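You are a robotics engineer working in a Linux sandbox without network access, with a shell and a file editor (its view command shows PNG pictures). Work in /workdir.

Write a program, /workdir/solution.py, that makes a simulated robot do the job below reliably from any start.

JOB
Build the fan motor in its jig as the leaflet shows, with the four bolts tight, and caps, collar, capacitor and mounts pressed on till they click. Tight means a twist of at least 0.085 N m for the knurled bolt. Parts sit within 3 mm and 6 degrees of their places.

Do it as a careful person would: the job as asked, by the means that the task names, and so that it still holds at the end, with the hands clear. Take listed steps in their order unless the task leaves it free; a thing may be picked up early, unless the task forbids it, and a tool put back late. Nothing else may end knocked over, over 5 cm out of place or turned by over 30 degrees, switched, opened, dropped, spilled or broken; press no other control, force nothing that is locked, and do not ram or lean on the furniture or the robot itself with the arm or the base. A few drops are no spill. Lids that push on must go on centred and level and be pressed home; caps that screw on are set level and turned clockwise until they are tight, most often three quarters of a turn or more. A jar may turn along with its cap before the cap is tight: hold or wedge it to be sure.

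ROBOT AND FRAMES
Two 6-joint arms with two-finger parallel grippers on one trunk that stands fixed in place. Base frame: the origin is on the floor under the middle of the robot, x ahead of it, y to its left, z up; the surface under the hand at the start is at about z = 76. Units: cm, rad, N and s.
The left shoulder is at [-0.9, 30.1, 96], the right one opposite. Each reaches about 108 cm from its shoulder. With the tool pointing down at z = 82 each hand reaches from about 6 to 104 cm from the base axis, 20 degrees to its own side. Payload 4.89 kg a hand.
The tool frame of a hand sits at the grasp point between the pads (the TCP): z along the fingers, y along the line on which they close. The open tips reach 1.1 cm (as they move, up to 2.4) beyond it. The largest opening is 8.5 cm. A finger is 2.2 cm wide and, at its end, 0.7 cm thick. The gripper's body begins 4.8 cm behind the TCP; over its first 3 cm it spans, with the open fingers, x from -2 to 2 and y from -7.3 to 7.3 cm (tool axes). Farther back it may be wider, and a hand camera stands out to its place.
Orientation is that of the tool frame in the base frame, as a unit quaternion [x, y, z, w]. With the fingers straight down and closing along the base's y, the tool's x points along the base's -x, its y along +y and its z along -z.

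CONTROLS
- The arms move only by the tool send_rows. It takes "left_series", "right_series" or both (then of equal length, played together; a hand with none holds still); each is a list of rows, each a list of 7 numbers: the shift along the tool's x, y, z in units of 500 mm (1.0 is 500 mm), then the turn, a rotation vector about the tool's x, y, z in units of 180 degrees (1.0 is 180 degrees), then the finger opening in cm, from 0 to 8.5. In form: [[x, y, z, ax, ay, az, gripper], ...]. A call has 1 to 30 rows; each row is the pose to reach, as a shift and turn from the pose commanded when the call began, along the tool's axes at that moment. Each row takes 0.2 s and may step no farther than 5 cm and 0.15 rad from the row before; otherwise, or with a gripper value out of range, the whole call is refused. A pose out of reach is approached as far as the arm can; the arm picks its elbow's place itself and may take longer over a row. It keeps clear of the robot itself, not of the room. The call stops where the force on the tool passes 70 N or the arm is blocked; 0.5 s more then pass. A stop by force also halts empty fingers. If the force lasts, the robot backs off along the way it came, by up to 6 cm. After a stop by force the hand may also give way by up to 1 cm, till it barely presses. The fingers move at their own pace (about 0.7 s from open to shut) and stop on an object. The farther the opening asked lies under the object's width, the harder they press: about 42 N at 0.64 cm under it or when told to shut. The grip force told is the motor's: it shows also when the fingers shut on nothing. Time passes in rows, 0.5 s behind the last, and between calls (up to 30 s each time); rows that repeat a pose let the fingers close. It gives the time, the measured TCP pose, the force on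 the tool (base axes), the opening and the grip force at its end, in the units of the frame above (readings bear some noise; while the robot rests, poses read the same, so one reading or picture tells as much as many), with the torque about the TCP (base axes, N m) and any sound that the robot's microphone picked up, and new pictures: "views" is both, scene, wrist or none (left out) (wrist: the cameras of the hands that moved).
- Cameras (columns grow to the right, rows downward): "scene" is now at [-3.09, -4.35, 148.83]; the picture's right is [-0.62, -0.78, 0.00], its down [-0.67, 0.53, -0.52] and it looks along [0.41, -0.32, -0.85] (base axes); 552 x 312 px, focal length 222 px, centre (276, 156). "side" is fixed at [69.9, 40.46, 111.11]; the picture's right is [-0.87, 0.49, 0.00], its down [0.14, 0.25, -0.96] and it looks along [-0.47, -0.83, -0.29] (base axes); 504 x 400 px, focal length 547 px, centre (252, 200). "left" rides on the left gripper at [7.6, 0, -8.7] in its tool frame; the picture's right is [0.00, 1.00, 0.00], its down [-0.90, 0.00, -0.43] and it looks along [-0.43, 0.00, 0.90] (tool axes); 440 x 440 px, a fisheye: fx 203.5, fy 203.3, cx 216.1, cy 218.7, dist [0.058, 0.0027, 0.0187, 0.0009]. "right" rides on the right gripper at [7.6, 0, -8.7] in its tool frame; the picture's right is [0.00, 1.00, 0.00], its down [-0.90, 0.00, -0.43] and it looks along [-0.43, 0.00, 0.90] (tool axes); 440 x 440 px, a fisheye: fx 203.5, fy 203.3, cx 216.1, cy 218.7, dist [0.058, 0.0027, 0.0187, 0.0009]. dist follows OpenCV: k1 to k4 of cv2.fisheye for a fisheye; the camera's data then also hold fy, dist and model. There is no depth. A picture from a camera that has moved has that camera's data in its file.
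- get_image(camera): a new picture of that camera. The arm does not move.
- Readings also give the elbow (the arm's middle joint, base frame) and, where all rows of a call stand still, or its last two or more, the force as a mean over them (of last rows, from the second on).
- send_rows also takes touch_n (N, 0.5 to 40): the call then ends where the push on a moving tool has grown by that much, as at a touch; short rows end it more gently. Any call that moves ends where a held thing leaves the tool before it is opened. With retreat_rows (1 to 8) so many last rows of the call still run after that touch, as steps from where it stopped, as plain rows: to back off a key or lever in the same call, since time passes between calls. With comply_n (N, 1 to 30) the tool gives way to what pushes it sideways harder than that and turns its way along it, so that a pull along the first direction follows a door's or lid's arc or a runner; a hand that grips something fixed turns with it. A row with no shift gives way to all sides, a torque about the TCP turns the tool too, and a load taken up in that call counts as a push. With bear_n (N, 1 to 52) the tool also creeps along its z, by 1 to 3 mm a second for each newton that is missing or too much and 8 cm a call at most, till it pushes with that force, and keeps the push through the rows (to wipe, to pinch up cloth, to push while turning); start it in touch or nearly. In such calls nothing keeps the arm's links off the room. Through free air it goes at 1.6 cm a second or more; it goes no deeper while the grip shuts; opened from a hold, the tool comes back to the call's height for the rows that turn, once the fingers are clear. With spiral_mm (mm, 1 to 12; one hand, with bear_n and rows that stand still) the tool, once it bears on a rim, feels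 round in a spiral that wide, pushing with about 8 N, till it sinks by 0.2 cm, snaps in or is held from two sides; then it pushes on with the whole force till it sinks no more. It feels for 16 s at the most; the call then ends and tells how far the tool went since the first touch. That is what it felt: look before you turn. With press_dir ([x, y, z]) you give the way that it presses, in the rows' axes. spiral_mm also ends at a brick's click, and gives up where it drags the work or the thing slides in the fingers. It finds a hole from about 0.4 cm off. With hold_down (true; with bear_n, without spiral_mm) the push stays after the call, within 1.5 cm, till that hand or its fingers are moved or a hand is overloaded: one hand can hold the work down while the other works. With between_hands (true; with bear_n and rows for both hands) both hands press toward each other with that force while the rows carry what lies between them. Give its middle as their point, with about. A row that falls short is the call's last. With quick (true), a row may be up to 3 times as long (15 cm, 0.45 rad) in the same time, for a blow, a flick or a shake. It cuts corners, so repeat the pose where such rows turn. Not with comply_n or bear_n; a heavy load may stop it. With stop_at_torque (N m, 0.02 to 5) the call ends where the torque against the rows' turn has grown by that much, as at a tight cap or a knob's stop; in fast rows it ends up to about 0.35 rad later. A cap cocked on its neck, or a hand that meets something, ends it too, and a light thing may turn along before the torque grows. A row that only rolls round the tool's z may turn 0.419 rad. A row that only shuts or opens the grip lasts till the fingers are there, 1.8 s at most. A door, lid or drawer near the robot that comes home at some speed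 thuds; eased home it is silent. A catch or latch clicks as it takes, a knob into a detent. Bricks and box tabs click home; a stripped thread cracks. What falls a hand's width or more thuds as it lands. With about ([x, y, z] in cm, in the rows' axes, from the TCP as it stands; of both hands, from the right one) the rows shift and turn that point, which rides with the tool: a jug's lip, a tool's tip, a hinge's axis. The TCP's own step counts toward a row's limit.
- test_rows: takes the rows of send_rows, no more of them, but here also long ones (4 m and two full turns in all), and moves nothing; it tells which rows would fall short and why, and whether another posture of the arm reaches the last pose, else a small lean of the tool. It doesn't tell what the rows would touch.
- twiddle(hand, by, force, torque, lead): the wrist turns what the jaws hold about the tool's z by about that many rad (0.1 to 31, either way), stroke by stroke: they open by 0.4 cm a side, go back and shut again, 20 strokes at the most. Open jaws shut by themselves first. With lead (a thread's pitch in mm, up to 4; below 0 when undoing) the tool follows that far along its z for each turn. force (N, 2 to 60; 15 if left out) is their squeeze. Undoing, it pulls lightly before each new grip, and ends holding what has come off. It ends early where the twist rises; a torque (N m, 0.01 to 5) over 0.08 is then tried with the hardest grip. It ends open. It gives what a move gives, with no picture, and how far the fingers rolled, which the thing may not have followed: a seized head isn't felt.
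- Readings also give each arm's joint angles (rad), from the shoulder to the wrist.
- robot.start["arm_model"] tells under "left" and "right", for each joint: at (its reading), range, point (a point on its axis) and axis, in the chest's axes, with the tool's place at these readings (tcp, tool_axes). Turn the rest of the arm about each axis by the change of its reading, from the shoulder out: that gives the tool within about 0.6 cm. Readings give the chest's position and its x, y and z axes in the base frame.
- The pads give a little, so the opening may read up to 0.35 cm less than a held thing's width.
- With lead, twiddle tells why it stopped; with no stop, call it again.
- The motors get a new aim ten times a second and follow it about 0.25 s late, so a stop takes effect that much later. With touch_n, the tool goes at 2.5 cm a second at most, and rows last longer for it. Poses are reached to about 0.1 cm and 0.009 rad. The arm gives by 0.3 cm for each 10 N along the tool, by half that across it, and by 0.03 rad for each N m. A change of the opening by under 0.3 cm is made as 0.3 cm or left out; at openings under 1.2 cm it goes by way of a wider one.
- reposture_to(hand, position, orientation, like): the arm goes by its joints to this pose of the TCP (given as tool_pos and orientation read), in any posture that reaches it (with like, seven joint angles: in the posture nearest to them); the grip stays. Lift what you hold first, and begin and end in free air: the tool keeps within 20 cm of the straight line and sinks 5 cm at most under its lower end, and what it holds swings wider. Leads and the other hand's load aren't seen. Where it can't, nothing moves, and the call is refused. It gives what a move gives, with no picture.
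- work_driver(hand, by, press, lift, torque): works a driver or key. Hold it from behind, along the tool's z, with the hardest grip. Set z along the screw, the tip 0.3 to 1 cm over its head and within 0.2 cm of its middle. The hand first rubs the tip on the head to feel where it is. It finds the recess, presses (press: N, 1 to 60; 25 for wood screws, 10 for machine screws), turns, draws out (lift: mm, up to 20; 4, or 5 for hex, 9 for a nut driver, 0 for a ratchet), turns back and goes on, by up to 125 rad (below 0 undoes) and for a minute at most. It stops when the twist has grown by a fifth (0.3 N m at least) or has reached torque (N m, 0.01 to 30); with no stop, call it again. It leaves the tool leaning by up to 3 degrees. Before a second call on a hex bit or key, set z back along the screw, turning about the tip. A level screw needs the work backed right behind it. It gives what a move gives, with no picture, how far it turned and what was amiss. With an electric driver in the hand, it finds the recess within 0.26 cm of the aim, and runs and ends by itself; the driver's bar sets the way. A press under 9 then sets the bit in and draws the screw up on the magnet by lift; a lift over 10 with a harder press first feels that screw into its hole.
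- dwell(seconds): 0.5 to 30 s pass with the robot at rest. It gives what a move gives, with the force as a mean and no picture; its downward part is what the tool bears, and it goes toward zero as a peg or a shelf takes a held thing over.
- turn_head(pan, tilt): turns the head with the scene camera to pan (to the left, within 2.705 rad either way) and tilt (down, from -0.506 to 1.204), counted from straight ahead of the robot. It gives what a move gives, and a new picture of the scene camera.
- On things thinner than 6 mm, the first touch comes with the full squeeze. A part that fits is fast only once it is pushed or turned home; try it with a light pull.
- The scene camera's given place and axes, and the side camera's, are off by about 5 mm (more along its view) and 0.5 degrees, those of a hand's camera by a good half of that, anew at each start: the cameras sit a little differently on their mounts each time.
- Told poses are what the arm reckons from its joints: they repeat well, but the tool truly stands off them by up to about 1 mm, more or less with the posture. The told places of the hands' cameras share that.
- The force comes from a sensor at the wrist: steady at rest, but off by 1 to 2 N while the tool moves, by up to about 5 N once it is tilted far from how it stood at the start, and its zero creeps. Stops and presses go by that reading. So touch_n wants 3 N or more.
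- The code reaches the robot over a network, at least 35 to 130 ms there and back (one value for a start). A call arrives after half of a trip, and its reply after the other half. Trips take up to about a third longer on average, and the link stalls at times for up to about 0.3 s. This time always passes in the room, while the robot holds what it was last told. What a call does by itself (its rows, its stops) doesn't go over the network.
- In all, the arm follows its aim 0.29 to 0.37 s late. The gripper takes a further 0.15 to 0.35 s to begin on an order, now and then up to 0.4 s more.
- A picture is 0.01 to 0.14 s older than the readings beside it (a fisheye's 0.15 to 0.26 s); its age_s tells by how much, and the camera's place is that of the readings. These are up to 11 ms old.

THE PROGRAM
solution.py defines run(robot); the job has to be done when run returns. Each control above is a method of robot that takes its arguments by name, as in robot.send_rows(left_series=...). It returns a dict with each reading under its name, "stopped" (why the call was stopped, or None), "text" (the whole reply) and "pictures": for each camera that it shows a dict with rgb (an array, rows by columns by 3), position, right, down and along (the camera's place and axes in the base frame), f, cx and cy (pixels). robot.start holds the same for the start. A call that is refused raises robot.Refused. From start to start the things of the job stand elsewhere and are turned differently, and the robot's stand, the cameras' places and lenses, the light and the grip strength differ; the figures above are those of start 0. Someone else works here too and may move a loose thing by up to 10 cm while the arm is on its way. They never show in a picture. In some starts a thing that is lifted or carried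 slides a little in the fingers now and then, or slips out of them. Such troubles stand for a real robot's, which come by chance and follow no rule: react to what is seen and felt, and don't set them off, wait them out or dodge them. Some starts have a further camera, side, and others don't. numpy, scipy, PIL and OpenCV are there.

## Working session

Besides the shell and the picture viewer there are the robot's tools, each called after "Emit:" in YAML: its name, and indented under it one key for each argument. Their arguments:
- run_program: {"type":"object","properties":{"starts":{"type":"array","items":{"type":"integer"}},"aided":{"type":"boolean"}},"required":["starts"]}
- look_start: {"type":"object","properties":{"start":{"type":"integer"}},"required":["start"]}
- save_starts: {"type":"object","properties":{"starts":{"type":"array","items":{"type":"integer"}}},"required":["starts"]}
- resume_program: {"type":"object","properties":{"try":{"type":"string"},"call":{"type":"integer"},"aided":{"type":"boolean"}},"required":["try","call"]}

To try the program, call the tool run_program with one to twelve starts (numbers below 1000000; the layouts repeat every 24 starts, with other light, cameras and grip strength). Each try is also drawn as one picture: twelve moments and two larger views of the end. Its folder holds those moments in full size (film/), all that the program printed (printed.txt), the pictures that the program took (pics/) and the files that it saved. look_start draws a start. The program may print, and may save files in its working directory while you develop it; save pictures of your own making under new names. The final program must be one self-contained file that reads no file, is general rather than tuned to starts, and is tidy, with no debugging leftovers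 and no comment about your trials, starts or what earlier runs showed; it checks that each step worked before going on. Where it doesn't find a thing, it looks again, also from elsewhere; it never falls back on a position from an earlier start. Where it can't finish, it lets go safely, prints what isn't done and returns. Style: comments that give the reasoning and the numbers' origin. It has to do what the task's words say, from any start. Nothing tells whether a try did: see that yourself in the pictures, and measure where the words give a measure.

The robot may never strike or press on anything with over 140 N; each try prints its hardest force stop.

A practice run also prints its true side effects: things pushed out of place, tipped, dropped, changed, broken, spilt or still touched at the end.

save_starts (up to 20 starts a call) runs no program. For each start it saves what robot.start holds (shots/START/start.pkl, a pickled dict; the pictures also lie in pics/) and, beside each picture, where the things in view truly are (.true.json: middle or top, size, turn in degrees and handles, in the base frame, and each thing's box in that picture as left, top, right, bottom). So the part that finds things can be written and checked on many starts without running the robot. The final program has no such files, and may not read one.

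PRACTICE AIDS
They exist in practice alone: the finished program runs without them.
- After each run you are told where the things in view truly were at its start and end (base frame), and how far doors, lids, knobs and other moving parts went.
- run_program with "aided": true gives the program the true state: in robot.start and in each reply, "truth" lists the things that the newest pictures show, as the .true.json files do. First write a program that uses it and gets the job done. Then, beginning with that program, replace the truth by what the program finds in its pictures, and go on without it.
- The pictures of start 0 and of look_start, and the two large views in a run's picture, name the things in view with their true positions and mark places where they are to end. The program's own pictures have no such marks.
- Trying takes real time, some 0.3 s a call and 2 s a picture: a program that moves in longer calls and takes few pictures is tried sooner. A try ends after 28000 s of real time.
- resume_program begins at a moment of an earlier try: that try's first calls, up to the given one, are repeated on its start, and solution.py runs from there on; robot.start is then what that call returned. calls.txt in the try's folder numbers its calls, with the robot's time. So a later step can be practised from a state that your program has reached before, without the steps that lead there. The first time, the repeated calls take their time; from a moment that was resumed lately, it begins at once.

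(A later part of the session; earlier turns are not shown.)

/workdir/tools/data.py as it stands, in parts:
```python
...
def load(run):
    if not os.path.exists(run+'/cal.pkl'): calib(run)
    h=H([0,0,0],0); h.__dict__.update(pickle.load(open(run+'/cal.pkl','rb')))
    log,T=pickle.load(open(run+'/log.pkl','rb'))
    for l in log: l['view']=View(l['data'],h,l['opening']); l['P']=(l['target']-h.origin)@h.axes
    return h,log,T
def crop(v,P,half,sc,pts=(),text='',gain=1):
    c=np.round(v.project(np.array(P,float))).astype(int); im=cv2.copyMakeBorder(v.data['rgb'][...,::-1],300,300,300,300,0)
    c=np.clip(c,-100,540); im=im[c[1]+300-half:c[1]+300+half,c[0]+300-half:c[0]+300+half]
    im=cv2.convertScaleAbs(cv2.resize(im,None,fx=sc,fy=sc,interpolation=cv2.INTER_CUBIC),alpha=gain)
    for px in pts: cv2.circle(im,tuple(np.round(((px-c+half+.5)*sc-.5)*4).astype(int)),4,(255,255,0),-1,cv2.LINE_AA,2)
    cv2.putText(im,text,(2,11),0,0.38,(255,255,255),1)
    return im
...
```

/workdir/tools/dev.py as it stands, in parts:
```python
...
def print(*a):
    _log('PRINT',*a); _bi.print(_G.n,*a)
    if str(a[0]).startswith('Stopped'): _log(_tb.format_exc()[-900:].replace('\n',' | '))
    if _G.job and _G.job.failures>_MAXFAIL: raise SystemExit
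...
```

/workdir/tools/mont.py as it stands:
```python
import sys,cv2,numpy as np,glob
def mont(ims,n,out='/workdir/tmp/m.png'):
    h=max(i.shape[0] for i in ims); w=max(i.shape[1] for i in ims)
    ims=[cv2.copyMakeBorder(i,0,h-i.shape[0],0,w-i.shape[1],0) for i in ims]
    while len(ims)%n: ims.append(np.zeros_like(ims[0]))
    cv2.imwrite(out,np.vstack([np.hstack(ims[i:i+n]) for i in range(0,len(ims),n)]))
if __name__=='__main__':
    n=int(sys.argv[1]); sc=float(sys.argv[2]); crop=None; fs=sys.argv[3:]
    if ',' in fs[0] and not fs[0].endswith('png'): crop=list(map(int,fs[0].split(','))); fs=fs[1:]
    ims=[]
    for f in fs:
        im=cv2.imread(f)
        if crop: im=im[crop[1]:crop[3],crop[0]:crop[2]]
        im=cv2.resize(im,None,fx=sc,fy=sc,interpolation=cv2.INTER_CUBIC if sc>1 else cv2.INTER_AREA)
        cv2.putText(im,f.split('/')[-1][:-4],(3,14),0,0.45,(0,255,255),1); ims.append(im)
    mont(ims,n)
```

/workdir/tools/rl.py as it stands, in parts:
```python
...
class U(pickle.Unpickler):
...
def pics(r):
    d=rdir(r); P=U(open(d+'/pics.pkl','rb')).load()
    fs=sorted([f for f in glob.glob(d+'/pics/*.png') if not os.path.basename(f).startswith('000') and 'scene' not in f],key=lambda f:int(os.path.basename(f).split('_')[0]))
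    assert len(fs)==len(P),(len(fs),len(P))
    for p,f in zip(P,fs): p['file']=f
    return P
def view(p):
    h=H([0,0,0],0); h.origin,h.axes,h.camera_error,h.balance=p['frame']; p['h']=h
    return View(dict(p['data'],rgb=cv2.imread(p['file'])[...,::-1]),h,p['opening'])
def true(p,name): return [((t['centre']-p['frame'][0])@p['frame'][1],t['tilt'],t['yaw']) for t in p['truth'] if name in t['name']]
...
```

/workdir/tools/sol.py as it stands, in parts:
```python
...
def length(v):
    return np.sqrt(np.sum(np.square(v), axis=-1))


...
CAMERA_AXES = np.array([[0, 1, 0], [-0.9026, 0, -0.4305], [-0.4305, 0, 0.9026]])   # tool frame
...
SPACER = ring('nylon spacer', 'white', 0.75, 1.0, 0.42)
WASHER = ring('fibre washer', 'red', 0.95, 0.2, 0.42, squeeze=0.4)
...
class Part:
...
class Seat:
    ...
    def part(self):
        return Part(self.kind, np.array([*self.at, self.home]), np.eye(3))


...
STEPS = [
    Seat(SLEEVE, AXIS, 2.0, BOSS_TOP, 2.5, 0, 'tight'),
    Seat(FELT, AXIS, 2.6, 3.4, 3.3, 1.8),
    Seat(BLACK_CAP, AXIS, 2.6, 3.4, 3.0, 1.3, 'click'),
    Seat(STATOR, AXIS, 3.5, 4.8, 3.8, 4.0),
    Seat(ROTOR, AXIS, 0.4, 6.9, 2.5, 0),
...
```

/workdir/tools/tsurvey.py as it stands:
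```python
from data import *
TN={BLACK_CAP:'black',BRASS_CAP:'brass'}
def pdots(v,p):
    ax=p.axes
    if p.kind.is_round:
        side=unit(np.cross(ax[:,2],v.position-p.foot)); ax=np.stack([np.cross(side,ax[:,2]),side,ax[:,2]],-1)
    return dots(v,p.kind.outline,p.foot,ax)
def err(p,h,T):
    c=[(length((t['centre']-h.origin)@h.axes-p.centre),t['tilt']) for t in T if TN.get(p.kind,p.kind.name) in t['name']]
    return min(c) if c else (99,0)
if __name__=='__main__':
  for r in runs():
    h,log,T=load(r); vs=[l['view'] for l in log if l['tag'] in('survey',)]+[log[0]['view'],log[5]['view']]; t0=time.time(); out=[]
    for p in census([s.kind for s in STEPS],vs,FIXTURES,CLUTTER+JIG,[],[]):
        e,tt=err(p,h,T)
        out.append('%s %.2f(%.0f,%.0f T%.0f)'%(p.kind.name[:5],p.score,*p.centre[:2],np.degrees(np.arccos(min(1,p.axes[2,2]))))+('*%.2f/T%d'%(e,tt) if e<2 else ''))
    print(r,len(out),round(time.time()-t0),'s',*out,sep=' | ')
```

View /workdir/runs/029_start116/film.png

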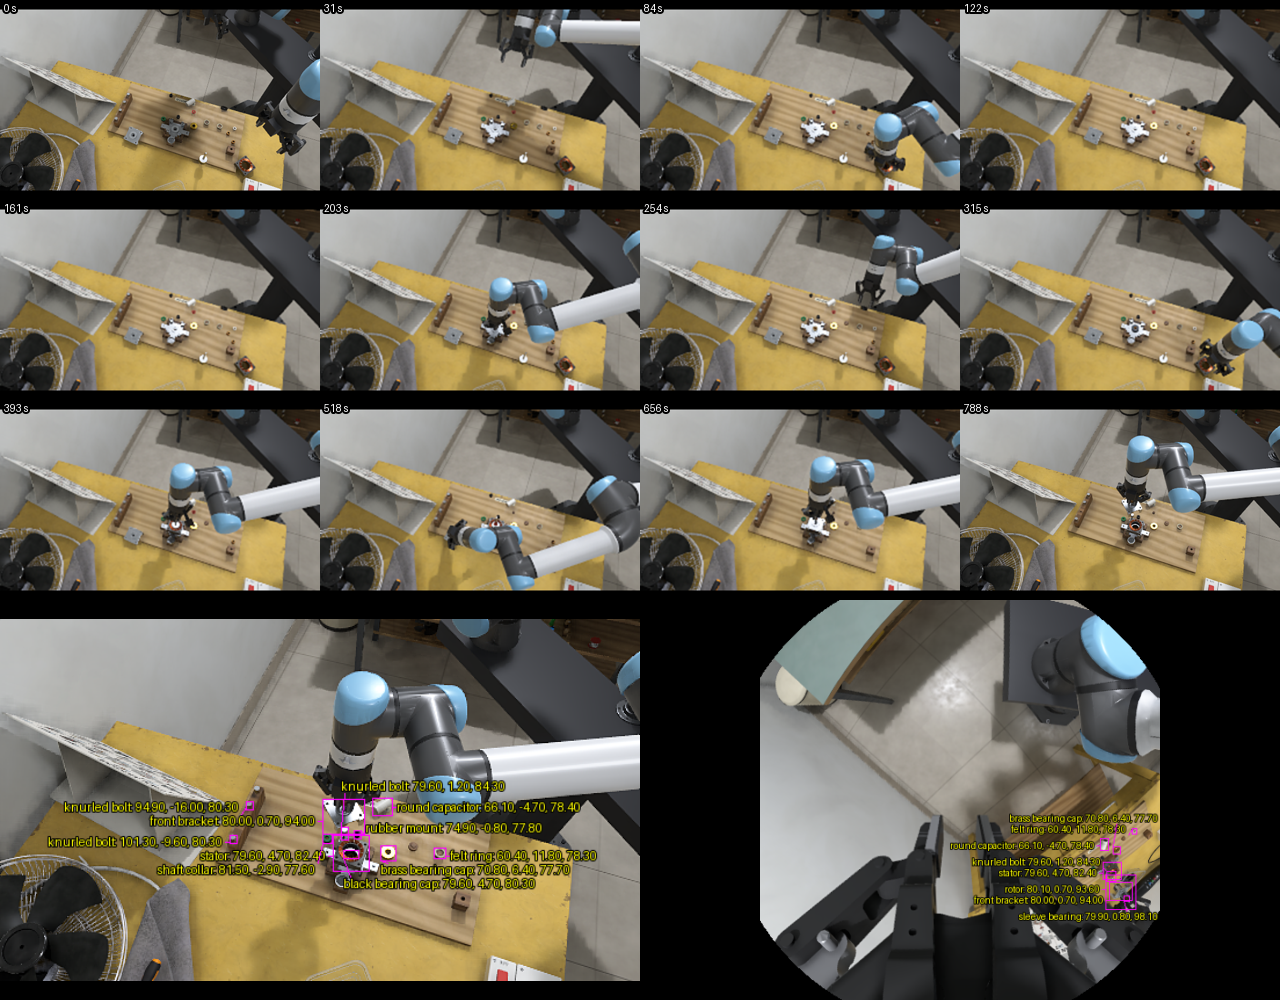

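```bash
cd /workdir && for s in 116 107 108 101 102 119; do tools/S 8 "029_start$s" "pick|touch|bear|PRINT|stopped" 125 | sed 's/^\([0-9]*\) [0-9]* */\1 /; s/  */ /g'; done
```

```text
== 029_start116
282 exam sleeve bearing [-3.07 25.66 0.7 ] T0 s1.14 TRUE[-0.04 0.01 0.04] T0
282 pick left c0.6 L0/0 op1.0 held [0. 0. 0.75] to [0. 0. 8.2] T0
292 touch True foot [ 0.1 -0.04 12.84] [ 0. -1.98 1.1 ]
293 bear (10, 0) [ 0.09 -0.04 13.43] [-0.46 -1.6 7.91] 1.48
295 touch True foot [ 0.09 -0.09 12.67] [ 0. -1.98 1.8 ]
296 send_rows {'bear_n': 10, 'spiral_mm': 3} the left tool went since the first touch: [-0.2, -0.23, -0.31]
296 bear (10, 3) [-0.2 -0.07 13.09] [-0.1 -1.08 8.45] 1.48
298 touch True foot [-0.19 -0.09 12.34] [ 1.35 -1.48 0.8 ]
299 bear (20,) [-0.09 -0.13 12.94] [ 0.73 -1.24 16.69] 1.48
300 bear (30,) [-0.13 -0.1 11.04] [ 0.45 -1.52 19.26] 1.48
305 touch True tips [-0.06 0.01 13.68] [ 0.14 -1.13 1.5 ]
306 bear (20,) [ 0.07 -0.14 13.51] [ 0.67 -1.72 16.26] 1.04
307 bear (20,) [ 0.06 -0.11 13.51] [ 0.86 -1.54 19.66] 1.08
308 bear (30,) [ 0.19 -0.24 13.42] [ 0.8 -1.51 28.08] 1.08
309 bear (40,) [ 0.23 -0.33 13.35] [ 0.82 -0.08 37.76] 1.04
310 bear (50,) [ 0.37 -0.33 13.19] [ 0.2 0.18 47.69] 1.08
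311 bear (50,) [ 0.33 -0.25 12.54] [-0.79 -0.4 47.02] 1.16
312 bear (50,) [ 0.32 -0.23 12.38] [-0.16 -0.56 48.65] 1.2
313 bear (50,) [ 0.37 -0.22 12.21] [-0.83 -0.85 48.81] 1.28
314 bear (50,) [ 0.4 -0.25 12.04] [-0.73 -0.88 48.44] 1.4
315 bear (50,) [0.13 0.05 9.65] [-0.84 -1.32 34.79] 1.72
== 029_start107
249 exam sleeve bearing [-4.62 29.97 -0.5 ] T0 s1.11 TRUE[0.03 0.01 0.13] T0
249 pick right c0.8 L0/0 op1.0 held [0.6 0. 0.75] to [0. 0. 8.2] T0
259 touch True foot [ 0.02 0.05 12.87] [0. 0. 1.2]
260 bear (10, 0) [ 0.42 0.52 13.46] [0.04 0.58 7.59] 1.47
262 touch True foot [ 0.11 0.02 12.69] [0.56 0.85 1.1 ]
263 send_rows {'bear_n': 10, 'spiral_mm': 3} the right tool went since the first touch: [-0.17, -0.2, -0.24]
263 bear (10, 3) [ 0.16 0.5 13.2 ] [-0.22 0.54 7.9 ] 1.47
265 touch True foot [-0.16 0.03 12.43] [-0.21 0.64 1.2 ]
266 bear (20,) [ 0.16 0.54 12.92] [-0.03 0.33 15.39] 1.47
267 bear (30,) [ 0.14 0.52 10.75] [ 0.54 -0.03 17.85] 1.44
272 touch True tips [ 0. -0.05 13.79] [0.42 0.43 1.5 ]
273 bear (20,) [ 0.07 -0.04 13.66] [ 0.06 0.45 16. ] 0.66
274 bear (30,) [ 0.13 -0.04 13.48] [-0.46 0.57 27.36] 0.66
275 bear (30,) [ 0.15 -0.03 13.45] [-0.24 0.88 29.68] 0.66
276 bear (40,) [ 0.12 -0.07 13.01] [-0.98 0.23 36.4 ] 0.73
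277 bear (40,) [ 0.11 -0.04 12.99] [-0.86 -0.02 39.59] 0.73
278 bear (50,) [ 0.12 -0.09 12.84] [-0.44 0.04 47.64] 0.91
279 bear (52,) [ 0.13 -0.09 12.81] [-0.21 -0.35 51.6 ] 0.91
280 send_rows {} stopped in row 3 (right hand): the held thing left the tool; the commanded pose is now the measured 
281 PRINT Trying again: the sleeve bearing is loose or too high (3.21 cm).
283 touch True tips [ 0.05 0.03 12.9 ] [-0.64 0.49 1.8 ]
284 bear (20,) [ 0.14 -0.04 12.86] [-0.5 0.67 16.58] 1.05
285 bear (30,) [ 0.16 -0.08 12.63] [-0.49 0.8 27.07] 1.05
286 bear (30,) [ 0.15 -0.04 12.4 ] [-0.33 0.44 28.47] 1.05
287 bear (30,) [ 0.11 -0.06 12.07] [-0.04 0.16 28.39] 1.05
288 bear (30,) [ 0.15 -0.03 11.83] [-0.15 -0.41 28.73] 1.08
289 bear (30,) [ 0.12 -0.04 11.65] [-0.16 -0.13 28.67] 1.05
290 bear (30,) [ 0.09 -0.07 11.41] [ 0.02 -0.13 28.4 ] 1.05
291 bear (30,) [ 0.12 -0.07 11.18] [ 0. -0.21 28.58] 1.05
292 bear (30,) [ 0.09 -0.05 10.81] [-0.34 0.24 27.94] 1.08
293 bear (30,) [ 0.04 -0.02 10.48] [ 0.01 0.42 28.21] 1.08
294 bear (30,) [ 0.07 -0.04 10.2 ] [ 0.06 0.58 28.27] 1.05
295 bear (30,) [ 0.09 -0.06 10.01] [ 0.04 0.15 28.99] 1.12
296 bear (30,) [ 0.09 -0.04 9.92] [-0.33 0.35 29.56] 1.12
297 bear (40,) [ 0.06 -0.03 9.49] [-0.82 0.31 36.36] 1.15
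298 send_rows {} stopped in row 5 (right hand): the held thing left the tool; the commanded pose is now the measured 
== 029_start108
238 exam sleeve bearing [-0.69 21.49 0.7 ] T0 s1.12 TRUE[ 0.08 0.04 -0.03] T0
238 pick left c0.6 L0/0 op1.0 held [0. 0. 0.75] to [0. 0. 8.2] T0
248 touch True foot [-0.03 0.03 12.87] [ 0.42 -0.99 0.5 ]
249 bear (10, 0) [-0. 0.01 13.45] [ 0.22 -0.75 8.43] 1.49
251 touch True foot [ 0.02 0.01 12.68] [ 0.56 -0.99 0.7 ]
252 send_rows {'bear_n': 10, 'spiral_mm': 3} the left tool went since the first touch: [-0.17, -0.18, -0.3]
252 bear (10, 3) [-0.23 -0.05 13.14] [ 0.08 -0.54 8.04] 1.49
254 touch True foot [-0.17 -0.09 12.36] [ 0.92 -1.06 0.8 ]
255 bear (20,) [-0.21 -0.15 13.01] [ 0.58 -0.37 16.38] 1.49
256 bear (30,) [-0.21 -0.09 11.06] [ 0.49 -0.62 19.35] 1.43
261 touch True tips [ 0.06 0.03 13.66] [-0.07 -0.35 1.3 ]
262 bear (20,) [ 0.04 -0.01 13.53] [-0.04 -0.41 16.03] 0.76
263 bear (30,) [ 0.01 -0.05 13.49] [ 0.34 -0.09 28.18] 0.73
264 bear (40,) [-0.05 0.01 13.03] [ 0.11 -0.25 36.72] 0.73
265 bear (40,) [-0.06 0.02 13.01] [ 0.88 -0.52 39.82] 0.73
266 bear (50,) [-0.08 0.06 12.98] [ 1.12 -0.8 48.67] 0.73
267 bear (52,) [-0.1 0.13 12.97] [ 0.92 -1.28 51.75] 0.73
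268 send_rows {} stopped in row 3 (left hand): the held thing left the tool; the commanded pose is now the measured o
269 PRINT Trying again: the sleeve bearing is loose or too high (3.37 cm).
271 touch True tips [-0.02 -0.06 13.05] [ 0.07 -0.5 1.5 ]
272 bear (20,) [ 0.03 -0.04 12.96] [-0.5 -0.08 16.83] 0.97
273 bear (30,) [-0.05 -0.05 12.77] [-0.43 -0.15 27.85] 1.0
274 bear (30,) [-0.05 -0.04 12.74] [ 0.32 -0.69 29.61] 1.05
275 bear (40,) [-0.04 0.01 11.83] [ 0.25 -0.45 33.81] 1.0
276 bear (40,) [-0.04 0.02 10.13] [ 0.86 -1.88 30.61] 1.24
277 bear (40,) [-0.04 0.01 10.06] [ 0.99 -1.51 38.97] 1.11
278 send_rows {'bear_n': 50, 'comply_n': 1} stops so far: 1, the hardest at 70 N stopped in row 8 (left hand): the fo
278 bear (50,) [-0.1 -0.04 9.6 ] [ 1.9 -1.66 47.46] 1.08
== 029_start101
261 exam sleeve bearing [-19.41 16.55 -0.5 ] T0 s0.98 TRUE[-0.05 -0.01 -0.02] T0
261 pick left c0.9 L0/0 op1.0 held [-0.6 0. 0.75] to [0. 0. 8.2] T0
271 touch True foot [ 0.08 0. 12.76] [-0.42 -1.56 -1.3 ]
272 bear (10, 0) [-0.45 -0.37 13.2 ] [-0.5 -0.66 7.95] 1.48
274 touch True foot [ 0.1 -0.05 12.47] [ 0.36 -1.06 1. ]
275 bear (20,) [-0.43 -0.43 12.79] [-0.28 -0.82 15.18] 1.48
276 bear (30,) [-0.44 -0.38 10.48] [-0.58 -0.83 17.29] 1.44
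281 touch True tips [ 0.02 0.07 13.62] [-0.71 -0.43 0.7 ]
282 bear (20,) [ 0.05 -0.07 13.44] [-0.48 -1.33 16.28] 1.08
283 bear (20,) [ 0.08 -0.09 13.41] [-0.53 -1.68 19.95] 1.08
284 bear (30,) [ 0.09 -0.25 13.34] [-0.07 -1.62 28.14] 1.08
285 bear (40,) [ 0.16 -0.3 13.1 ] [-1.06 -0.16 37.84] 1.04
286 bear (40,) [ 0.06 -0.21 12.65] [-0.49 0.67 37.36] 1.08
287 bear (40,) [ 0.06 -0.12 12.48] [-0.66 0.22 39.24] 1.12
288 bear (40,) [ 0. -0.09 12.41] [-0.37 -0.06 39.8 ] 1.12
289 bear (50,) [ 0.02 -0.01 12.25] [-0.69 0.49 47.7 ] 1.15
290 bear (50,) [-0.09 0.14 12.14] [-0.62 0.37 49.96] 1.15
291 bear (52,) [-0.17 0.24 12.06] [-0.49 0.4 50.99] 1.15
292 send_rows {} stopped in row 3 (left hand): the held thing left the tool; the commanded pose is now the measured o
293 PRINT Trying again: the sleeve bearing is loose or too high (2.46 cm).
295 touch True tips [ 0. 0.01 12.17] [-0.35 -0.35 1.4 ]
296 bear (20,) [ 0.04 0.01 12.04] [-0.71 0.02 16.36] 1.04
297 bear (30,) [-0.02 0.1 11.09] [-0.62 -0.36 23.89] 1.08
298 bear (30,) [-0. 0.05 10.13] [-0.07 -1.8 23.89] 0.92
299 bear (30,) [0.03 0.03 9.52] [-0.08 -1.17 26. ] 0.95
300 send_rows {} stopped in row 4 (left hand): the held thing left the tool; the commanded pose is now the measured o
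== 029_start102
259 exam sleeve bearing [-18.2 10.39 0.7 ] T0 s1.04 TRUE[ 0.06 0. -0.03] T0
259 pick right c0.6 L0/0 op1.0 held [0. 0. 0.75] to [0. 0. 8.2] T0
269 touch True foot [0. 0.01 8.19] [ 0. -0.14 0.2 ]
274 touch True tips [ 0. -0.03 9.57] [-0.07 0.21 0.5 ]
== 029_start119
279 exam sleeve bearing [ 0.67 21.3 0.7 ] T0 s1.17 TRUE[-0.01 0.04 0.01] T0
279 pick right c0.6 L0/0 op1.0 held [0. 0. 0.75] to [0. 0. 8.2] T0
289 touch True foot [0. 0.02 8.17] [-0. 0.14 0.4 ]
294 touch True tips [-0. -0.03 9.59] [-0.14 0.28 0.6 ]
```

```bash
cd /workdir && tools/L 029_start109 60 246 150 | grep -v "inhand\| w \|STOCK" | sed 's/^\([0-9]*\) [0-9]* */\1 /; s/  */ /g' | tail -42
```

```text
122 pick left c0.1 L0/0 op1.0 held [0. 0. 0.23] to [0. 0. 2.6] T0
131 touch True foot [0.05 0.02 3.26] [-0.42 0.14 0.6 ]
132 bear (10, 0) [ 0.1 -0.02 3.18] [-0.21 0.4 7.89] 3.19
134 touch True foot [ 0.1 -0.03 2.93] [ 0.21 -0.07 1.6 ]
138 touch True tips [0.01 0.03 3.76] [ 0.14 -0.14 1.5 ]
139 bear (20,) [ 0.04 -0.02 3.72] [ 0.07 0.59 16.91] 1.37
140 send_rows {'bear_n': 30, 'comply_n': 1} heard: snap
140 bear (30,) [-0.01 0.09 3.64] [ 0.09 0.51 28.93] 1.01
141 STEP 3 stator real 746 cpu 51
148 exam stator [ 3.33 31.24 1.11] T13 s1.18 TRUE[0.1 0.02 0.07] T15
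148 pick left c0.3 L10/3 op1.0 held [-0.06 0. 0.6 ] to [ -6.9 -12. 0. ] T0
157 touch False foot [ -6.95 -12.01 0.06] [ 0.57 0.99 -1.2 ]
164 exam stator [ -6.96 -12.03 1.7 ] T0 s1.23 TRUE[0.1 0.03 0.08] T0
164 pick left c0.0 L0/0 op1.0 held [0. 0. 0.6] to [0. 0. 3.5] T0
173 touch True foot [-0.01 -0.01 3.54] [ 0.21 0.35 -1.3 ]
177 touch True tips [-0.03 0.01 6.88] [-0. -0.28 1. ]
178 STEP 4 rotor real 866 cpu 56
183 exam rotor [ 5.24 21.5 6.35] T0 s0.99 TRUE[ 0.08 -0.08 0.03] T0
183 pick left c0.0 L0/0 op1.0 held [0. 0. 9.79] to [0. 0. 0.4] T0
193 touch True foot [ 0.01 -0.01 0.52] [ 0.71 0.28 -1.1 ]
197 touch True tips [-0.04 -0.01 13.16] [0.21 0.21 0.8 ]
198 STEP 5 nylon spacer real 947 cpu 61
202 exam nylon spacer [-18.05 20.36 0.5 ] T0 s1.29 TRUE[ 0.03 -0.01 0.08] T0
202 pick left c0.6 L0/0 op1.0 held [0. 0. 0.5] to [0. 0. 6.5] T0
212 touch True foot [ 0.03 0.04 13.18] [0.14 0.14 1.6 ]
213 bear (10, 0) [ 0.03 -0.08 13.67] [-0.01 0.44 9.09] 1.49
215 touch True foot [ 0.07 -0.06 13.16] [ 0.14 -0.57 1. ]
216 send_rows {'bear_n': 10, 'spiral_mm': 3} the left tool went since the first touch: [0.17, -0.16, -6.65] stopped in row 8 (left hand): it s
216 bear (10, 3) [ 0.05 -0.31 7.02] [0.14 0.16 4.82] 1.49
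218 touch False foot [ 0.06 -0.29 6.49] [ 0.42 -0. 3. ]
222 touch True tips [-0.01 -0.03 12.83] [ 0.07 0.07 -0.3 ]
223 bear (10,) [ 0.01 -0.01 10.14] [ 0.33 -0.1 0.75] 1.01
224 bear (10,) [-0.03 -0.02 7.53] [ 0.42 -0.34 1.39] 1.01
225 STEP 6 fibre washer real 1167 cpu 64
227 exam fibre washer [-11.84 5.44 0.9 ] T0 s1.33 TRUE[ 0.07 -0.03 0.08] T0
227 pick left c0.1 L0/0 op1.0 held [ 0. 0. -0.33] to [0. 0. 7.5] T0
237 touch True foot [ 0.07 0. 13.12] [ 0.14 -0.14 1.4 ]
238 send_rows {'bear_n': 10, 'comply_n': 1} stopped in row 7 (left hand): the held thing left the tool; the commanded pose is now the measured
238 bear (10, 0) [-0.01 -0.01 12. ] [ 0.27 -0.46 4.61] 1.27
240 touch True foot [-0.02 0.03 7.87] [0.21 0.07 1.2 ]
244 touch True tips [ 0. -0.04 7.52] [ 0.35 -0.07 0.9 ]
245 PRINT Trying again: the fibre washer is not felt in its place.
```

```bash
cd /workdir && tools/L 029_start109 244 366 170 | cut -c1-170 | head -30; for s in 98 99 101 102 105 107 108 109 113 114 116 119; do echo -n "$s low: "; tools/S 0 "029_start$s" "bear \(" | awk 'NR>1{printf "%s ",$4}'; echo -n " | up: ";  tools/S 8 "029_start$s" "bear \(" | awk 'NR>1{n++;l=$4}END{print n,l}'; done; python3 - <<'E'
import json,glob
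f=sorted(glob.glob('/workdir/shots/7/pics/*.true.json'))
for g in f:
    d=json.load(open(g)); d=d if isinstance(d,list) else d.get('things',d)
    for t in d:
        if 'sleeve' in str(t): print(t)
E
```

```text
244 506    touch True tips [ 0.   -0.04  7.52] [ 0.35 -0.07  0.9 ]
245 507 PRINT Trying again: the fibre washer is not felt in its place.
279 578 STOCK 13 / 13 front(2,14 T0 0.96) | capac(-16,-10 T90 1.10) | brass(-4,6 T0 1.23) | bolt(-8,-26 T0 1.19) | bolt(-4,-26 T0 0.85) | bolt(1,-26 T0 0.81) | bolt(5,-26
285 598  exam fibre washer [0.09 1.21 7.19] T20 s1.07 TRUE[ 0.08 -0.15 -0.21] T47
285 598  pick left c1.3 L20/0 op1.0 held [ 0.85  0.   -0.02] to [-12.    5.5   0.8] T0
291 610    w 1.49 0.0 miss [0.06 0.   0.16]
292 612     send_rows {} heard: thud, thud
293 612    inhand TRUE[-19.84   4.51 -65.81] T82 w 1.49
294 614     send_rows {'touch_n': 4} heard: thud
294 614    touch False foot [-11.99   5.49   0.65] [0.43 0.42 1.  ]
298 618  exam REFUTED fibre washer [-12.    5.5   0.9] T0 s0.00
298 618 PRINT Trying again: the fibre washer is no longer where it was seen.
332 687 STOCK 12 / 13 front(2,14 T0 1.01) | capac(-16,-10 T90 1.20) | brass(-4,6 T0 1.30) | bolt(-8,-26 T0 0.89) | bolt(-4,-26 T0 1.13) | bolt(1,-26 T0 1.14) | bolt(5,-26
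332 687 PRINT Trying again: the fibre washer is not to be seen.
365 774 STOCK 12 / 13 front(2,14 T0 0.99) | capac(-16,-10 T90 1.21) | brass(-4,6 T0 1.31) | bolt(-8,-26 T0 1.14) | bolt(-4,-26 T0 1.03) | bolt(1,-26 T0 1.16) | bolt(5,-26
365 774 PRINT Trying again: the fibre washer is not to be seen.
365 774 END real 1713 cpu 149
98 low: (20,) (20,) (30,)  | up: 17 (30,)
99 low: (20,)  | up: 8 (30,)
101 low: (20,)  | up: 17 (30,)
102 low: (20,) (20,) (30,)  | up:  
105 low: (10, (10, (20,)  | up:  
107 low: (20,)  | up: 25 (40,)
108 low: (20,) (20,) (30,)  | up: 17 (50,)
109 low: (10, (10,  | up:  
113 low: (20,)  | up:  
114 low: (20,)  | up:  
116 low: (20,)  | up: 14 (50,)
119 low: (20,)  | up:  
{'name': 'sleeve bearing', 'centre': [53.4, 2.9, 77.9], 'size': [1.5, 1.5, 1.4], 'yaw': 81.0, 'tilt': 0, 'foot_top_z': [77.2, 78.6], 'box': [162, 154, 172, 163]}
{'name': 'sleeve bearing', 'centre': [43.6, 0.7, 77.9], 'size': [1.5, 1.5, 1.4], 'yaw': 130.0, 'tilt': 0, 'foot_top_z': [77.2, 78.6], 'box': [147, 102, 158, 112]}
{'name': 'sleeve bearing', 'centre': [53.4, 2.9, 77.9], 'size': [1.5, 1.5, 1.4], 'yaw': 81.0, 'tilt': 0, 'foot_top_z': [77.2, 78.6], 'box': [397, 163, 407, 173]}
{'name': 'sleeve bearing', 'centre': [43.6, 0.7, 77.9], 'size': [1.5, 1.5, 1.4], 'yaw': 130.0, 'tilt': 0, 'foot_top_z': [77.2, 78.6], 'box': [398, 114, 410, 126]}
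{'name': 'sleeve bearing', 'centre': [53.4, 2.9, 77.9], 'size': [1.5, 1.5, 1.4], 'yaw': 81.0, 'tilt': 0, 'foot_top_z': [77.2, 78.6], 'box': [392, 232, 400, 241]}
{'name': 'sleeve bearing', 'centre': [43.6, 0.7, 77.9], 'size': [1.5, 1.5, 1.4], 'yaw': 130.0, 'tilt': 0, 'foot_top_z': [77.2, 78.6], 'box': [421, 207, 429, 215]}
{'name': 'sleeve bearing', 'centre': [53.4, 2.9, 77.9], 'size': [1.5, 1.5, 1.4], 'yaw': 81.0, 'tilt': 0, 'foot_top_z': [77.2, 78.6], 'box': [107, 215, 114, 222]}
{'name': 'sleeve bearing', 'centre': [43.6, 0.7, 77.9], 'size': [1.5, 1.5, 1.4], 'yaw': 130.0, 'tilt': 0, 'foot_top_z': [77.2, 78.6], 'box': [95, 252, 102, 259]}
```

```bash
cd /workdir && cat > tmp/t1.py <<'E'
from rl import *
P=pics('029_start109')
last=None
for p in P:
    if p['n']>225:
        t=true(p,'stator'); 
        s=None if not t else (tuple(t[0][0].round(0)),t[0][1])
        if s and s!=last: print(p['n'],p['tag'],p['hand'],s, view(p).position.round(0)); last=s
print([ (p['n'],p['hand'][0],tuple(view(p).tool_position.round(0).tolist())) for p in P if 244<p['n']<300])
E
./py tmp/t1.py
```

```text
227 fibre washer left ((np.float64(0.0), np.float64(-0.0), np.float64(5.0)), 0) [-10.  10.  15.]
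293 place left ((np.float64(-3.0), np.float64(-0.0), np.float64(5.0)), 77) [-10.  12.  14.]
[(248, 'l', (-1.0, -1.0, 18.0)), (250, 'l', (0.0, -14.0, 18.0)), (253, 'l', (-18.0, -17.0, 17.0)), (255, 'l', (-25.0, 0.0, 10.0)), (257, 'l', (-26.0, 21.0, 11.0)), (259, 'l', (1.0, 31.0, 18.0)), (261, 'l', (7.0, 12.0, 18.0)), (263, 'l', (14.0, -10.0, 17.0)), (265, 'l', (-10.0, -24.0, 17.0)), (267, 'l', (-11.0, 44.0, 17.0)), (269, 'l', (26.0, 27.0, 17.0)), (271, 'l', (18.0, 8.0, 18.0)), (273, 'l', (0.0, 0.0, 16.0)), (275, 'l', (-0.0, 0.0, 16.0)), (277, 'l', (-0.0, -0.0, 16.0)), (279, 'l', (0.0, -0.0, 16.0)), (281, 'l', (2.0, -0.0, 13.0)), (283, 'l', (-2.0, -1.0, 13.0)), (285, 'l', (-1.0, 2.0, 13.0)), (287, 'l', (0.0, 1.0, 12.0)), (293, 'l', (-12.0, 5.0, 5.0)), (298, 'l', (-13.0, 3.0, 6.0))]
```

```bash
cd /workdir && cat > tools/sum.py <<'E'
# one line per run for a step: touches and bears
import sys,glob,re
step=sys.argv[2]
for d in sorted(glob.glob('/workdir/runs/'+sys.argv[1]+'*')):
    on=False; o=[]
    try: L=open(d+'/log.txt')
    except: continue
    for l in L:
        w=l.split()
        if len(w)>3 and w[2]=='STEP': on=w[3]==step; continue
        if not on: continue
        v=[[float(x) for x in m.split()] for m in re.findall(r'\[([-\d. ]+)\]',l)]
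        if ' touch ' in l and ('foot' in l or 'tips' in l): o.append('%s%.2f'%('f' if 'foot' in l else 't',v[0][2])+('(%.1f,%.1f)'%tuple(v[0][:2]) if len(sys.argv)>3 else ''))
        elif ' bear (' in l: o.append('B'+re.search(r'\((.*?),?\)',l)[1].replace(', ','s')+':%.2f'%v[0][2])
        elif ' pick ' in l: o.append(w[3][0].upper()+w[5][1:])
        elif 'snap' in l: o.append('snap')
        elif 'PRINT' in l: o.append('!')
        elif w[2:3]==['w']: o.append('w%s/%.0f'%(w[3],float(w[4])))
        elif w[2:3]==['tight']: o.append('T'+w[3])
    if o: print(d.split('start')[1],*o)
E
for st in 5 6 7; do echo STEP $st; python3 tools/sum.py '02[189]' $st | cut -c1-150; done
```

```text
STEP 5
7 R0/0 w1.47/24 f6.53 t7.50
0 R0/0 w1.47/33 f13.08 B10s3:6.96 f6.46 t7.47
14 L0/0 w1.48/24 f6.49 t7.49
25 R0/0 w1.49/30 f6.49 t7.50
45 L0/0 w1.47/28 f6.53 t7.49
101 L0/0 w1.48/30 f6.52 t7.49
102 R15/47 w1.51/30 f0.35 R0/0 w1.49/29 f6.51 t7.47
105 L30/46 w1.51/34 f0.25 L0/0 w1.48/41 f13.25 B10s0:13.72 f13.26 B10s3:7.11 f6.66 t7.54
107 R0/0 w1.47/30 f13.08 B10s0:13.56 f13.04 B10s3:6.82 f6.33 t7.47
108 L0/0 w1.49/26 f6.53 t7.49
109 L0/0 w1.49/34 f13.18 B10s0:13.67 f13.16 B10s3:7.02 f6.49 t12.83 B10:10.14 B10:7.53
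113 L0/0 w1.48/35 f6.56 t7.55
114 R0/0 w1.48/33 f6.52 t7.50
116 L0/0 w1.48/32 f6.60 t7.48
119 R0/0 w1.49/34 f6.51 t7.49
98 L0/0 w1.47/31 f6.49 t7.49
99 ! ! R0/0 w1.48/34 f6.50 t7.50
STEP 6
7 R0/0 w1.89/18 f7.52 t7.70
0 R6/6 w1.89/20 f7.49 t7.67
14 L0/0 w1.89/18 f7.49 t7.70
25 R0/0 w1.89/18 f7.50 t7.70
45 L0/0 w1.89/20 f7.48 t7.71
101 L0/0 w1.87/19 f7.42 t7.68
102 R0/0 w1.87/18 f7.49 t7.68
105 L0/0 w1.88/20 f13.13 B10s0:12.39 f12.72 B10s3:12.07 f12.38 B10s4:6.89 f7.34 t8.03 B10:7.98 B20:7.84
107 R0/0 w1.89/18 f7.49 t7.69
108 L0/0 w1.89/18 f7.51 t7.69
109 L0/0 w1.87/16 f13.12 B10s0:12.00 f7.87 t7.52 ! L20/0 w1.49/0 f0.65 ! ! !
113 L0/0 w1.88/16 f7.54 t7.75
114 R0/0 w1.88/20 f7.52 t7.71
116 L0/0 w1.88/21 f7.49 t7.68
119 R0/0 w1.88/21 f7.49 t7.68
98 L0/0 w1.89/19 f7.51 t7.67
99 R0/0 w1.87/20 f7.49 t7.68
STEP 7
7 R3/0 w6.21/32 f0.37 R0/0 w6.21/33 f5.70 t8.80
0 R0/0 w6.21/35 f6.24 B10s3:7.10 f5.71 t8.78
14 L30/30 w6.21/28 f0.02 L0/0 w6.15/26 f5.72 t8.81
25 R4/6 w6.21/32 f0.26 R0/0 w6.21/34 f5.73 t8.80
45 L3/3 w6.16/29 f5.72 t8.82
101 ! L0/0 w6.19/33 f5.68 t8.80
102 R0/0 w6.19/32 f5.72 t8.80
105 L15/15 w6.17/35 f11.01 B10s0:11.90 f11.01 B10s3:11.92 f11.03 B10s4:11.91 f11.01 B10s4:11.91 f11.03 f0.05 ! L0/0 w6.17/35 f5.68 t8.84
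107 R15/15 w6.19/32 f5.75 t8.80
108 L3/3 w6.21/28 f5.72 t8.83
113 L0/0 w6.16/35 f5.76 t8.80
114 R0/0 w6.16/36 f5.73 t8.81
116 L40/38 w6.24/40 f0.25 L0/0 w6.2/35 f6.21 B10s0:7.52 f6.16 B10s3:7.37 f6.01 B10s4:7.14 f5.79 t8.80
119 R0/0 w6.17/37 f5.72 t8.82
98 L19/30 w6.21/34 f0.37 L0/0 w6.16/34 f5.73 t8.81
99 R0/0 w6.2/36 f6.34 B10s0:7.44 f6.30 B10s3:7.01 f5.90 t8.78
```

```bash
cd /workdir && cat > tools/offs.py <<'E'
from rl import *
import sys
for d in sorted(glob.glob('/workdir/runs/%s*'%sys.argv[1])):
    r=os.path.basename(d); P=U(open(d+'/pics.pkl','rb')).load(); out=[]; ax=[]
    for p in P:
        if p['n']<290:
            for t in p['truth']:
                c=(t['centre']-p['frame'][0])@p['frame'][1]
                if length(c[:2])<0.5 and c[2]<3.3 and p['n']>100: ax.append(t['centre'])
    A=np.median(ax,0)*0.5+0.5*np.mean(ax,0); E={}
    for p in P:
        if p['tag']=='place' and p['held']:
            k=p['held'][0]; T=[(t['centre']-A)@p['frame'][1] for t in p['truth'] if TN.get(k,k.name) in t['name']]
            T=[t for t in T if length(t[:2])<0.8]
            if T:
                t=max(T,key=lambda t:t[2]); told=np.array([p['data'][key] for key in ('right','down','along')])@p['frame'][1]; tx=(told.T@CAMERA_AXES)[:,0]
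                E.setdefault(p['hand'],[]).append(t[:2])
                out.append('%s%s(%.2f,%.2f|%d)'%(p['hand'][0].upper(),k.name[:3],*t[:2],np.degrees(np.arctan2(tx[1],tx[0]))))
    print(r[4:],{h:(np.mean(e,0).round(2).tolist(),np.std(e,0).round(2).tolist(),len(e)) for h,e in E.items()},*(out if r[9:] in sys.argv[2:] else []))
E
./py tools/offs.py 029 105 109 107; python3 tools/sum.py 029_start10[579] 0 x;  python3 tools/sum.py 029_start10[579] 5 x
```

```text
start101 {'left': ([-0.02, 0.01], [0.05, 0.05], 9)}
start102 {'right': ([0.02, -0.08], [0.05, 0.06], 12)}
start105 {'left': ([0.01, -0.0], [0.05, 0.06], 11)} Lsle(-0.02,-0.01|150) Lfel(-0.02,-0.01|179) Lbla(-0.02,-0.01|0) Lsta(0.05,-0.08|-179) Lrot(-0.09,-0.08|105) Lnyl(0.05,0.06|90) Lfib(0.05,0.06|90) Lfro(0.05,-0.08|0) Lfro(-0.02,-0.01|-179) Lsle(0.05,0.06|0) Lsle(0.05,0.06|15)
start107 {'right': ([-0.07, 0.05], [0.07, 0.05], 12)} Rsle(0.00,-0.01|-134) Rfel(-0.21,0.06|-179) Rbla(-0.07,0.06|-90) Rsta(0.00,-0.01|90) Rrot(0.00,-0.01|150) Rnyl(-0.21,0.06|-165) Rfib(-0.14,0.13|179) Rfro(-0.07,0.06|0) Rsle(-0.07,0.06|-120) Rfel(0.00,0.13|90) Rbra(-0.07,0.06|-179) Rcol(-0.07,0.06|-74)
start108 {'left': ([-0.04, 0.01], [0.05, 0.02], 9)}
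start109 {'left': ([-0.07, 0.04], [0.04, 0.05], 7)} Lsle(-0.07,-0.06|60) Lfel(-0.07,0.08|90) Lbla(-0.00,0.01|-179) Lsta(-0.07,0.08|179) Lrot(-0.14,0.01|119) Lnyl(-0.07,0.08|45) Lfib(-0.07,0.08|44)
start113 {'left': ([0.03, 0.04], [0.06, 0.05], 10)}
start114 {'right': ([0.01, -0.02], [0.06, 0.05], 12)}
start116 {'left': ([-0.02, 0.04], [0.07, 0.04], 9)}
start119 {'right': ([-0.02, -0.04], [0.06, 0.06], 12)}
start98 {'left': ([0.03, 0.03], [0.05, 0.05], 9)}
start99 {'right': ([-0.07, 0.0], [0.07, 0.04], 12)}
105 ! L0/0 w1.48/35 f2.56(0.1,-0.0) B10s0:3.32 f2.54(0.1,-0.0) B10s3:3.13 f2.34(0.0,0.1) t3.59(0.0,-0.0) B20:3.43
107 R0/0 w1.47/35 f2.37(0.0,-0.0) t3.71(-0.0,0.0) B20:3.37
109 L0/0 w1.49/40 f2.70(0.1,0.0) B10s0:3.45 f2.70(0.1,0.0) B10s3:3.07 f2.31(0.2,0.0) t3.49(0.0,0.0)
105 L30/46 w1.51/34 f0.25(0.8,14.9) L0/0 w1.48/41 f13.25(0.1,0.0) B10s0:13.72 f13.26(0.1,-0.0) B10s3:7.11 f6.66(-0.1,-0.2) t7.54(0.0,-0.0)
107 R0/0 w1.47/30 f13.08(-0.1,0.0) B10s0:13.56 f13.04(-0.1,-0.0) B10s3:6.82 f6.33(0.2,0.1) t7.47(0.0,-0.0)
109 L0/0 w1.49/34 f13.18(0.0,0.0) B10s0:13.67 f13.16(0.1,-0.1) B10s3:7.02 f6.49(0.1,-0.3) t12.83(-0.0,-0.0) B10:10.14 B10:7.53
```

```bash
cd /workdir && grep -n "def crop" -A8 tools/data.py; grep -n "def dots" -A4 tools/data.py; cat > tmp/t1.py <<'E'
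from rl import *
ims=[]
for r in ('029_start105','029_start109','029_start107','029_start102'):
    for p in pics(r):
        if p['tag']=='place' and p['held'] and p['held'][0] in (SPACER,WASHER):
            v=view(p); k,f,a,_=p['held']; h=Part(k,v.tool_position+v.tool_axes@f,v.tool_axes@a)
            if length(h.foot[:2])>1: continue
            print(r,k.name,true(p,'rotor'))
            d=np.vstack([pdots(v,h),pdots(v,STEPS[4].part())])
            ims.append(crop(v,np.array([0,0,13.3]),40,4,d,text=r[9:]+k.name))
mont(ims,4)
E
./py tmp/t1.py
```

```text
23:def crop(v,P,half,sc,pts=(),text='',gain=1):
24-    c=np.round(v.project(np.array(P,float))).astype(int); im=cv2.copyMakeBorder(v.data['rgb'][...,::-1],300,300,300,300,0)
25-    c=np.clip(c,-100,540); im=im[c[1]+300-half:c[1]+300+half,c[0]+300-half:c[0]+300+half]
26-    im=cv2.convertScaleAbs(cv2.resize(im,None,fx=sc,fy=sc,interpolation=cv2.INTER_CUBIC),alpha=gain)
27-    for px in pts: cv2.circle(im,tuple(np.round(((px-c+half+.5)*sc-.5)*4).astype(int)),4,(255,255,0),-1,cv2.LINE_AA,2)
28-    cv2.putText(im,text,(2,11),0,0.38,(255,255,255),1)
29-    return im
30-def dots(v,outline,o=np.zeros(3),ax=np.eye(3)):
31-    px,n,f=trace(v,outline,np.array(o,float)[None],ax[None]); return px[0][f[0]>0]
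30:def dots(v,outline,o=np.zeros(3),ax=np.eye(3)):
31-    px,n,f=trace(v,outline,np.array(o,float)[None],ax[None]); return px[0][f[0]>0]
32-def runs(): return sorted({r.split('start')[1]:r for r in sorted(glob.glob('/workdir/runs/02[0-4]_start*')) if os.path.exists(r+'/log.pkl')}.values(),key=lambda r:int(r.split('start')[1]))
33-if __name__=='__main__':
34-    for r in runs(): calib(r)
029_start105 nylon spacer [(array([ 0.009, -0.175,  6.858]), 2, 144.0)]
029_start105 fibre washer [(array([ 0.009, -0.175,  6.858]), 2, 145.0)]
029_start109 nylon spacer [(array([ 0.166, -0.206,  6.88 ]), 1, 132.0)]
029_start109 fibre washer [(array([ 0.166, -0.206,  6.88 ]), 2, 132.0)]
029_start107 nylon spacer [(array([0.146, 0.008, 6.83 ]), 0, -38.0)]
029_start107 fibre washer [(array([0.146, 0.008, 6.83 ]), 0, -27.0)]
029_start102 nylon spacer [(array([0.099, 0.076, 6.667]), 0, 72.0)]
029_start102 fibre washer [(array([0.099, 0.076, 6.667]), 0, 72.0)]
```

View /workdir/tmp/m.png

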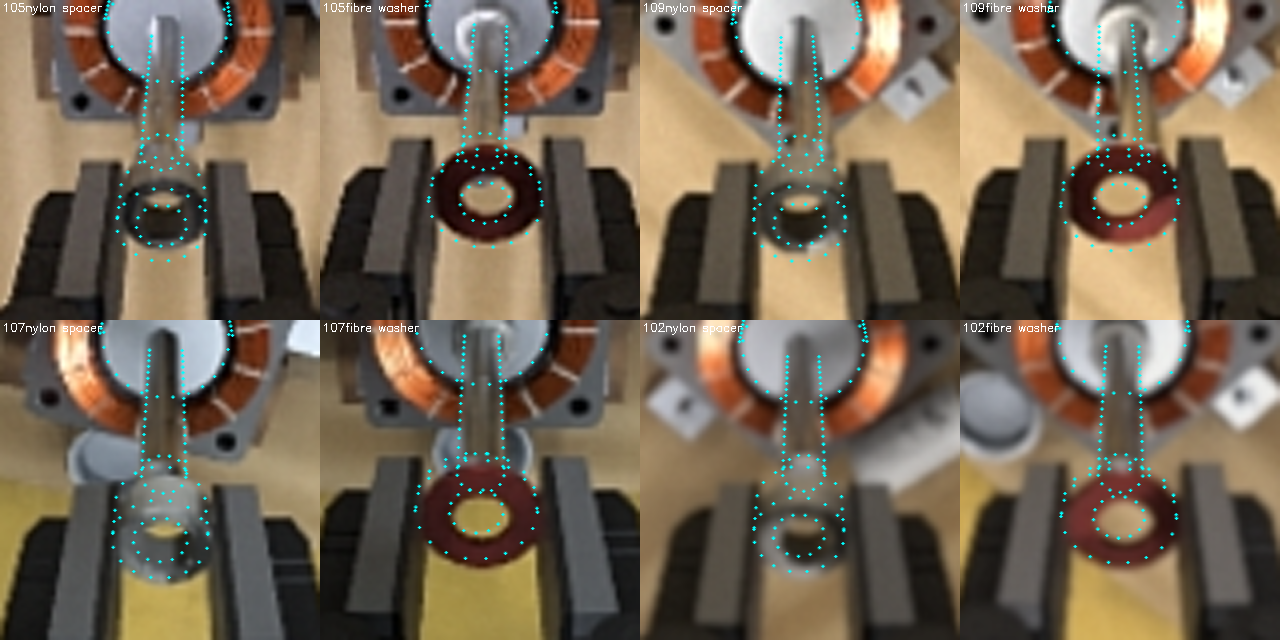

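```bash
cd /workdir && cat > tools/tilts.py <<'E'
from rl import *
for d in sorted(glob.glob('/workdir/runs/%s*'%sys.argv[1])):
    P=U(open(d+'/pics.pkl','rb')).load(); S={}
    for p in P:
        for t in p['truth']:
            c=(t['centre']-p['frame'][0])@p['frame'][1]
            for nm,z in (('sleeve',2.7),('black',3.1),('stator',5.2),('rotor',6.75)):
                if nm in t['name'] and length(c[:2])<0.7 and abs(c[2]-z)<0.4:
                    L=S.setdefault(nm,[])
                    if not L or L[-1][1]!=t['tilt']: L.append((p['n'],t['tilt']))
    print(d.split('start')[1],*['%s:%s'%(k,' '.join('%d@%d'%(t,n) for n,t in v)) for k,v in S.items() if any(t for n,t in v)])
E
./py tools/tilts.py '02[89]'; python3 tools/sum.py 029 0 | cut -c1-120; python3 tools/sum.py 029 4 x| cut -c1-150
```

```text
0 sleeve:1@52 0@129 rotor:0@129 1@248 0@268
14
25
45 rotor:0@226 1@351 0@375
101
102
105 sleeve:2@117 1@272 0@299 rotor:2@200 1@272 0@299
107
108
109 sleeve:2@84 3@144 2@200 rotor:2@200 1@211 2@227
113
114
116
119
98
99 rotor:0@218 2@327 1@377 0@433
101 L0/0 w1.48/36 f2.41 t3.79 B20:3.37
102 R0/0 w1.49/31 f2.43 t3.81 B20:3.54 B20:3.53 B30:3.35
105 ! L0/0 w1.48/35 f2.56 B10s0:3.32 f2.54 B10s3:3.13 f2.34 t3.59 B20:3.43
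107 R0/0 w1.47/35 f2.37 t3.71 B20:3.37
108 L0/0 w1.49/28 f2.45 t3.83 B20:3.56 B20:3.52 B30:3.37
109 L0/0 w1.49/40 f2.70 B10s0:3.45 f2.70 B10s3:3.07 f2.31 t3.49
113 L0/0 w1.48/38 f2.43 t3.83 B20:3.43
114 R0/0 w1.48/34 f2.43 t3.77 B20:3.40
116 L0/0 w1.48/34 f2.43 t3.81 B20:3.38
119 R0/0 w1.49/35 f2.49 t3.82 B20:3.36
98 L0/0 w1.47/36 f2.48 t3.83 B20:3.60 B20:3.60 B30:3.35
99 R0/0 w1.48/40 f2.42 t3.80 B20:3.36
101 L0/0 w0.79/38 f0.45(0.0,-0.0) t13.08(-0.0,-0.0)
102 R0/0 w0.79/38 f0.38(0.0,-0.0) t13.08(0.1,-0.0)
105 L0/0 w0.79/41 f0.49(0.0,-0.0) t13.15(-0.0,0.0)
107 R3/3 ! R6/6 ! R6/6 w0.8/38 f0.43(0.1,0.0) t13.07(-0.0,-0.0)
108 L0/0 w0.76/33 f0.42(0.0,-0.0) t13.08(-0.0,0.0)
109 L0/0 w0.79/43 f0.52(0.0,-0.0) t13.16(-0.0,-0.0)
113 L0/0 w0.76/42 f0.44(0.0,0.0) t13.14(0.0,-0.0)
114 R0/0 w0.81/42 f0.41(-0.0,-0.1) t13.11(-0.0,0.0)
116 L0/0 w0.8/42 f0.42(-0.0,-0.0) t13.08(0.0,-0.1)
119 L24/68 w3.33/35 f3.12(1.6,25.0) B10s0:5.47 f0.23(1.6,25.0) ! R0/0 w0.79/43 f0.32(-0.1,-0.0) t13.08(-0.0,0.0)
98 L0/0 w0.76/40 f0.42(0.0,-0.1) t13.05(0.0,-0.1)
99 R0/0 w0.82/42 f0.41(0.1,0.0) t13.08(0.0,0.0)
```

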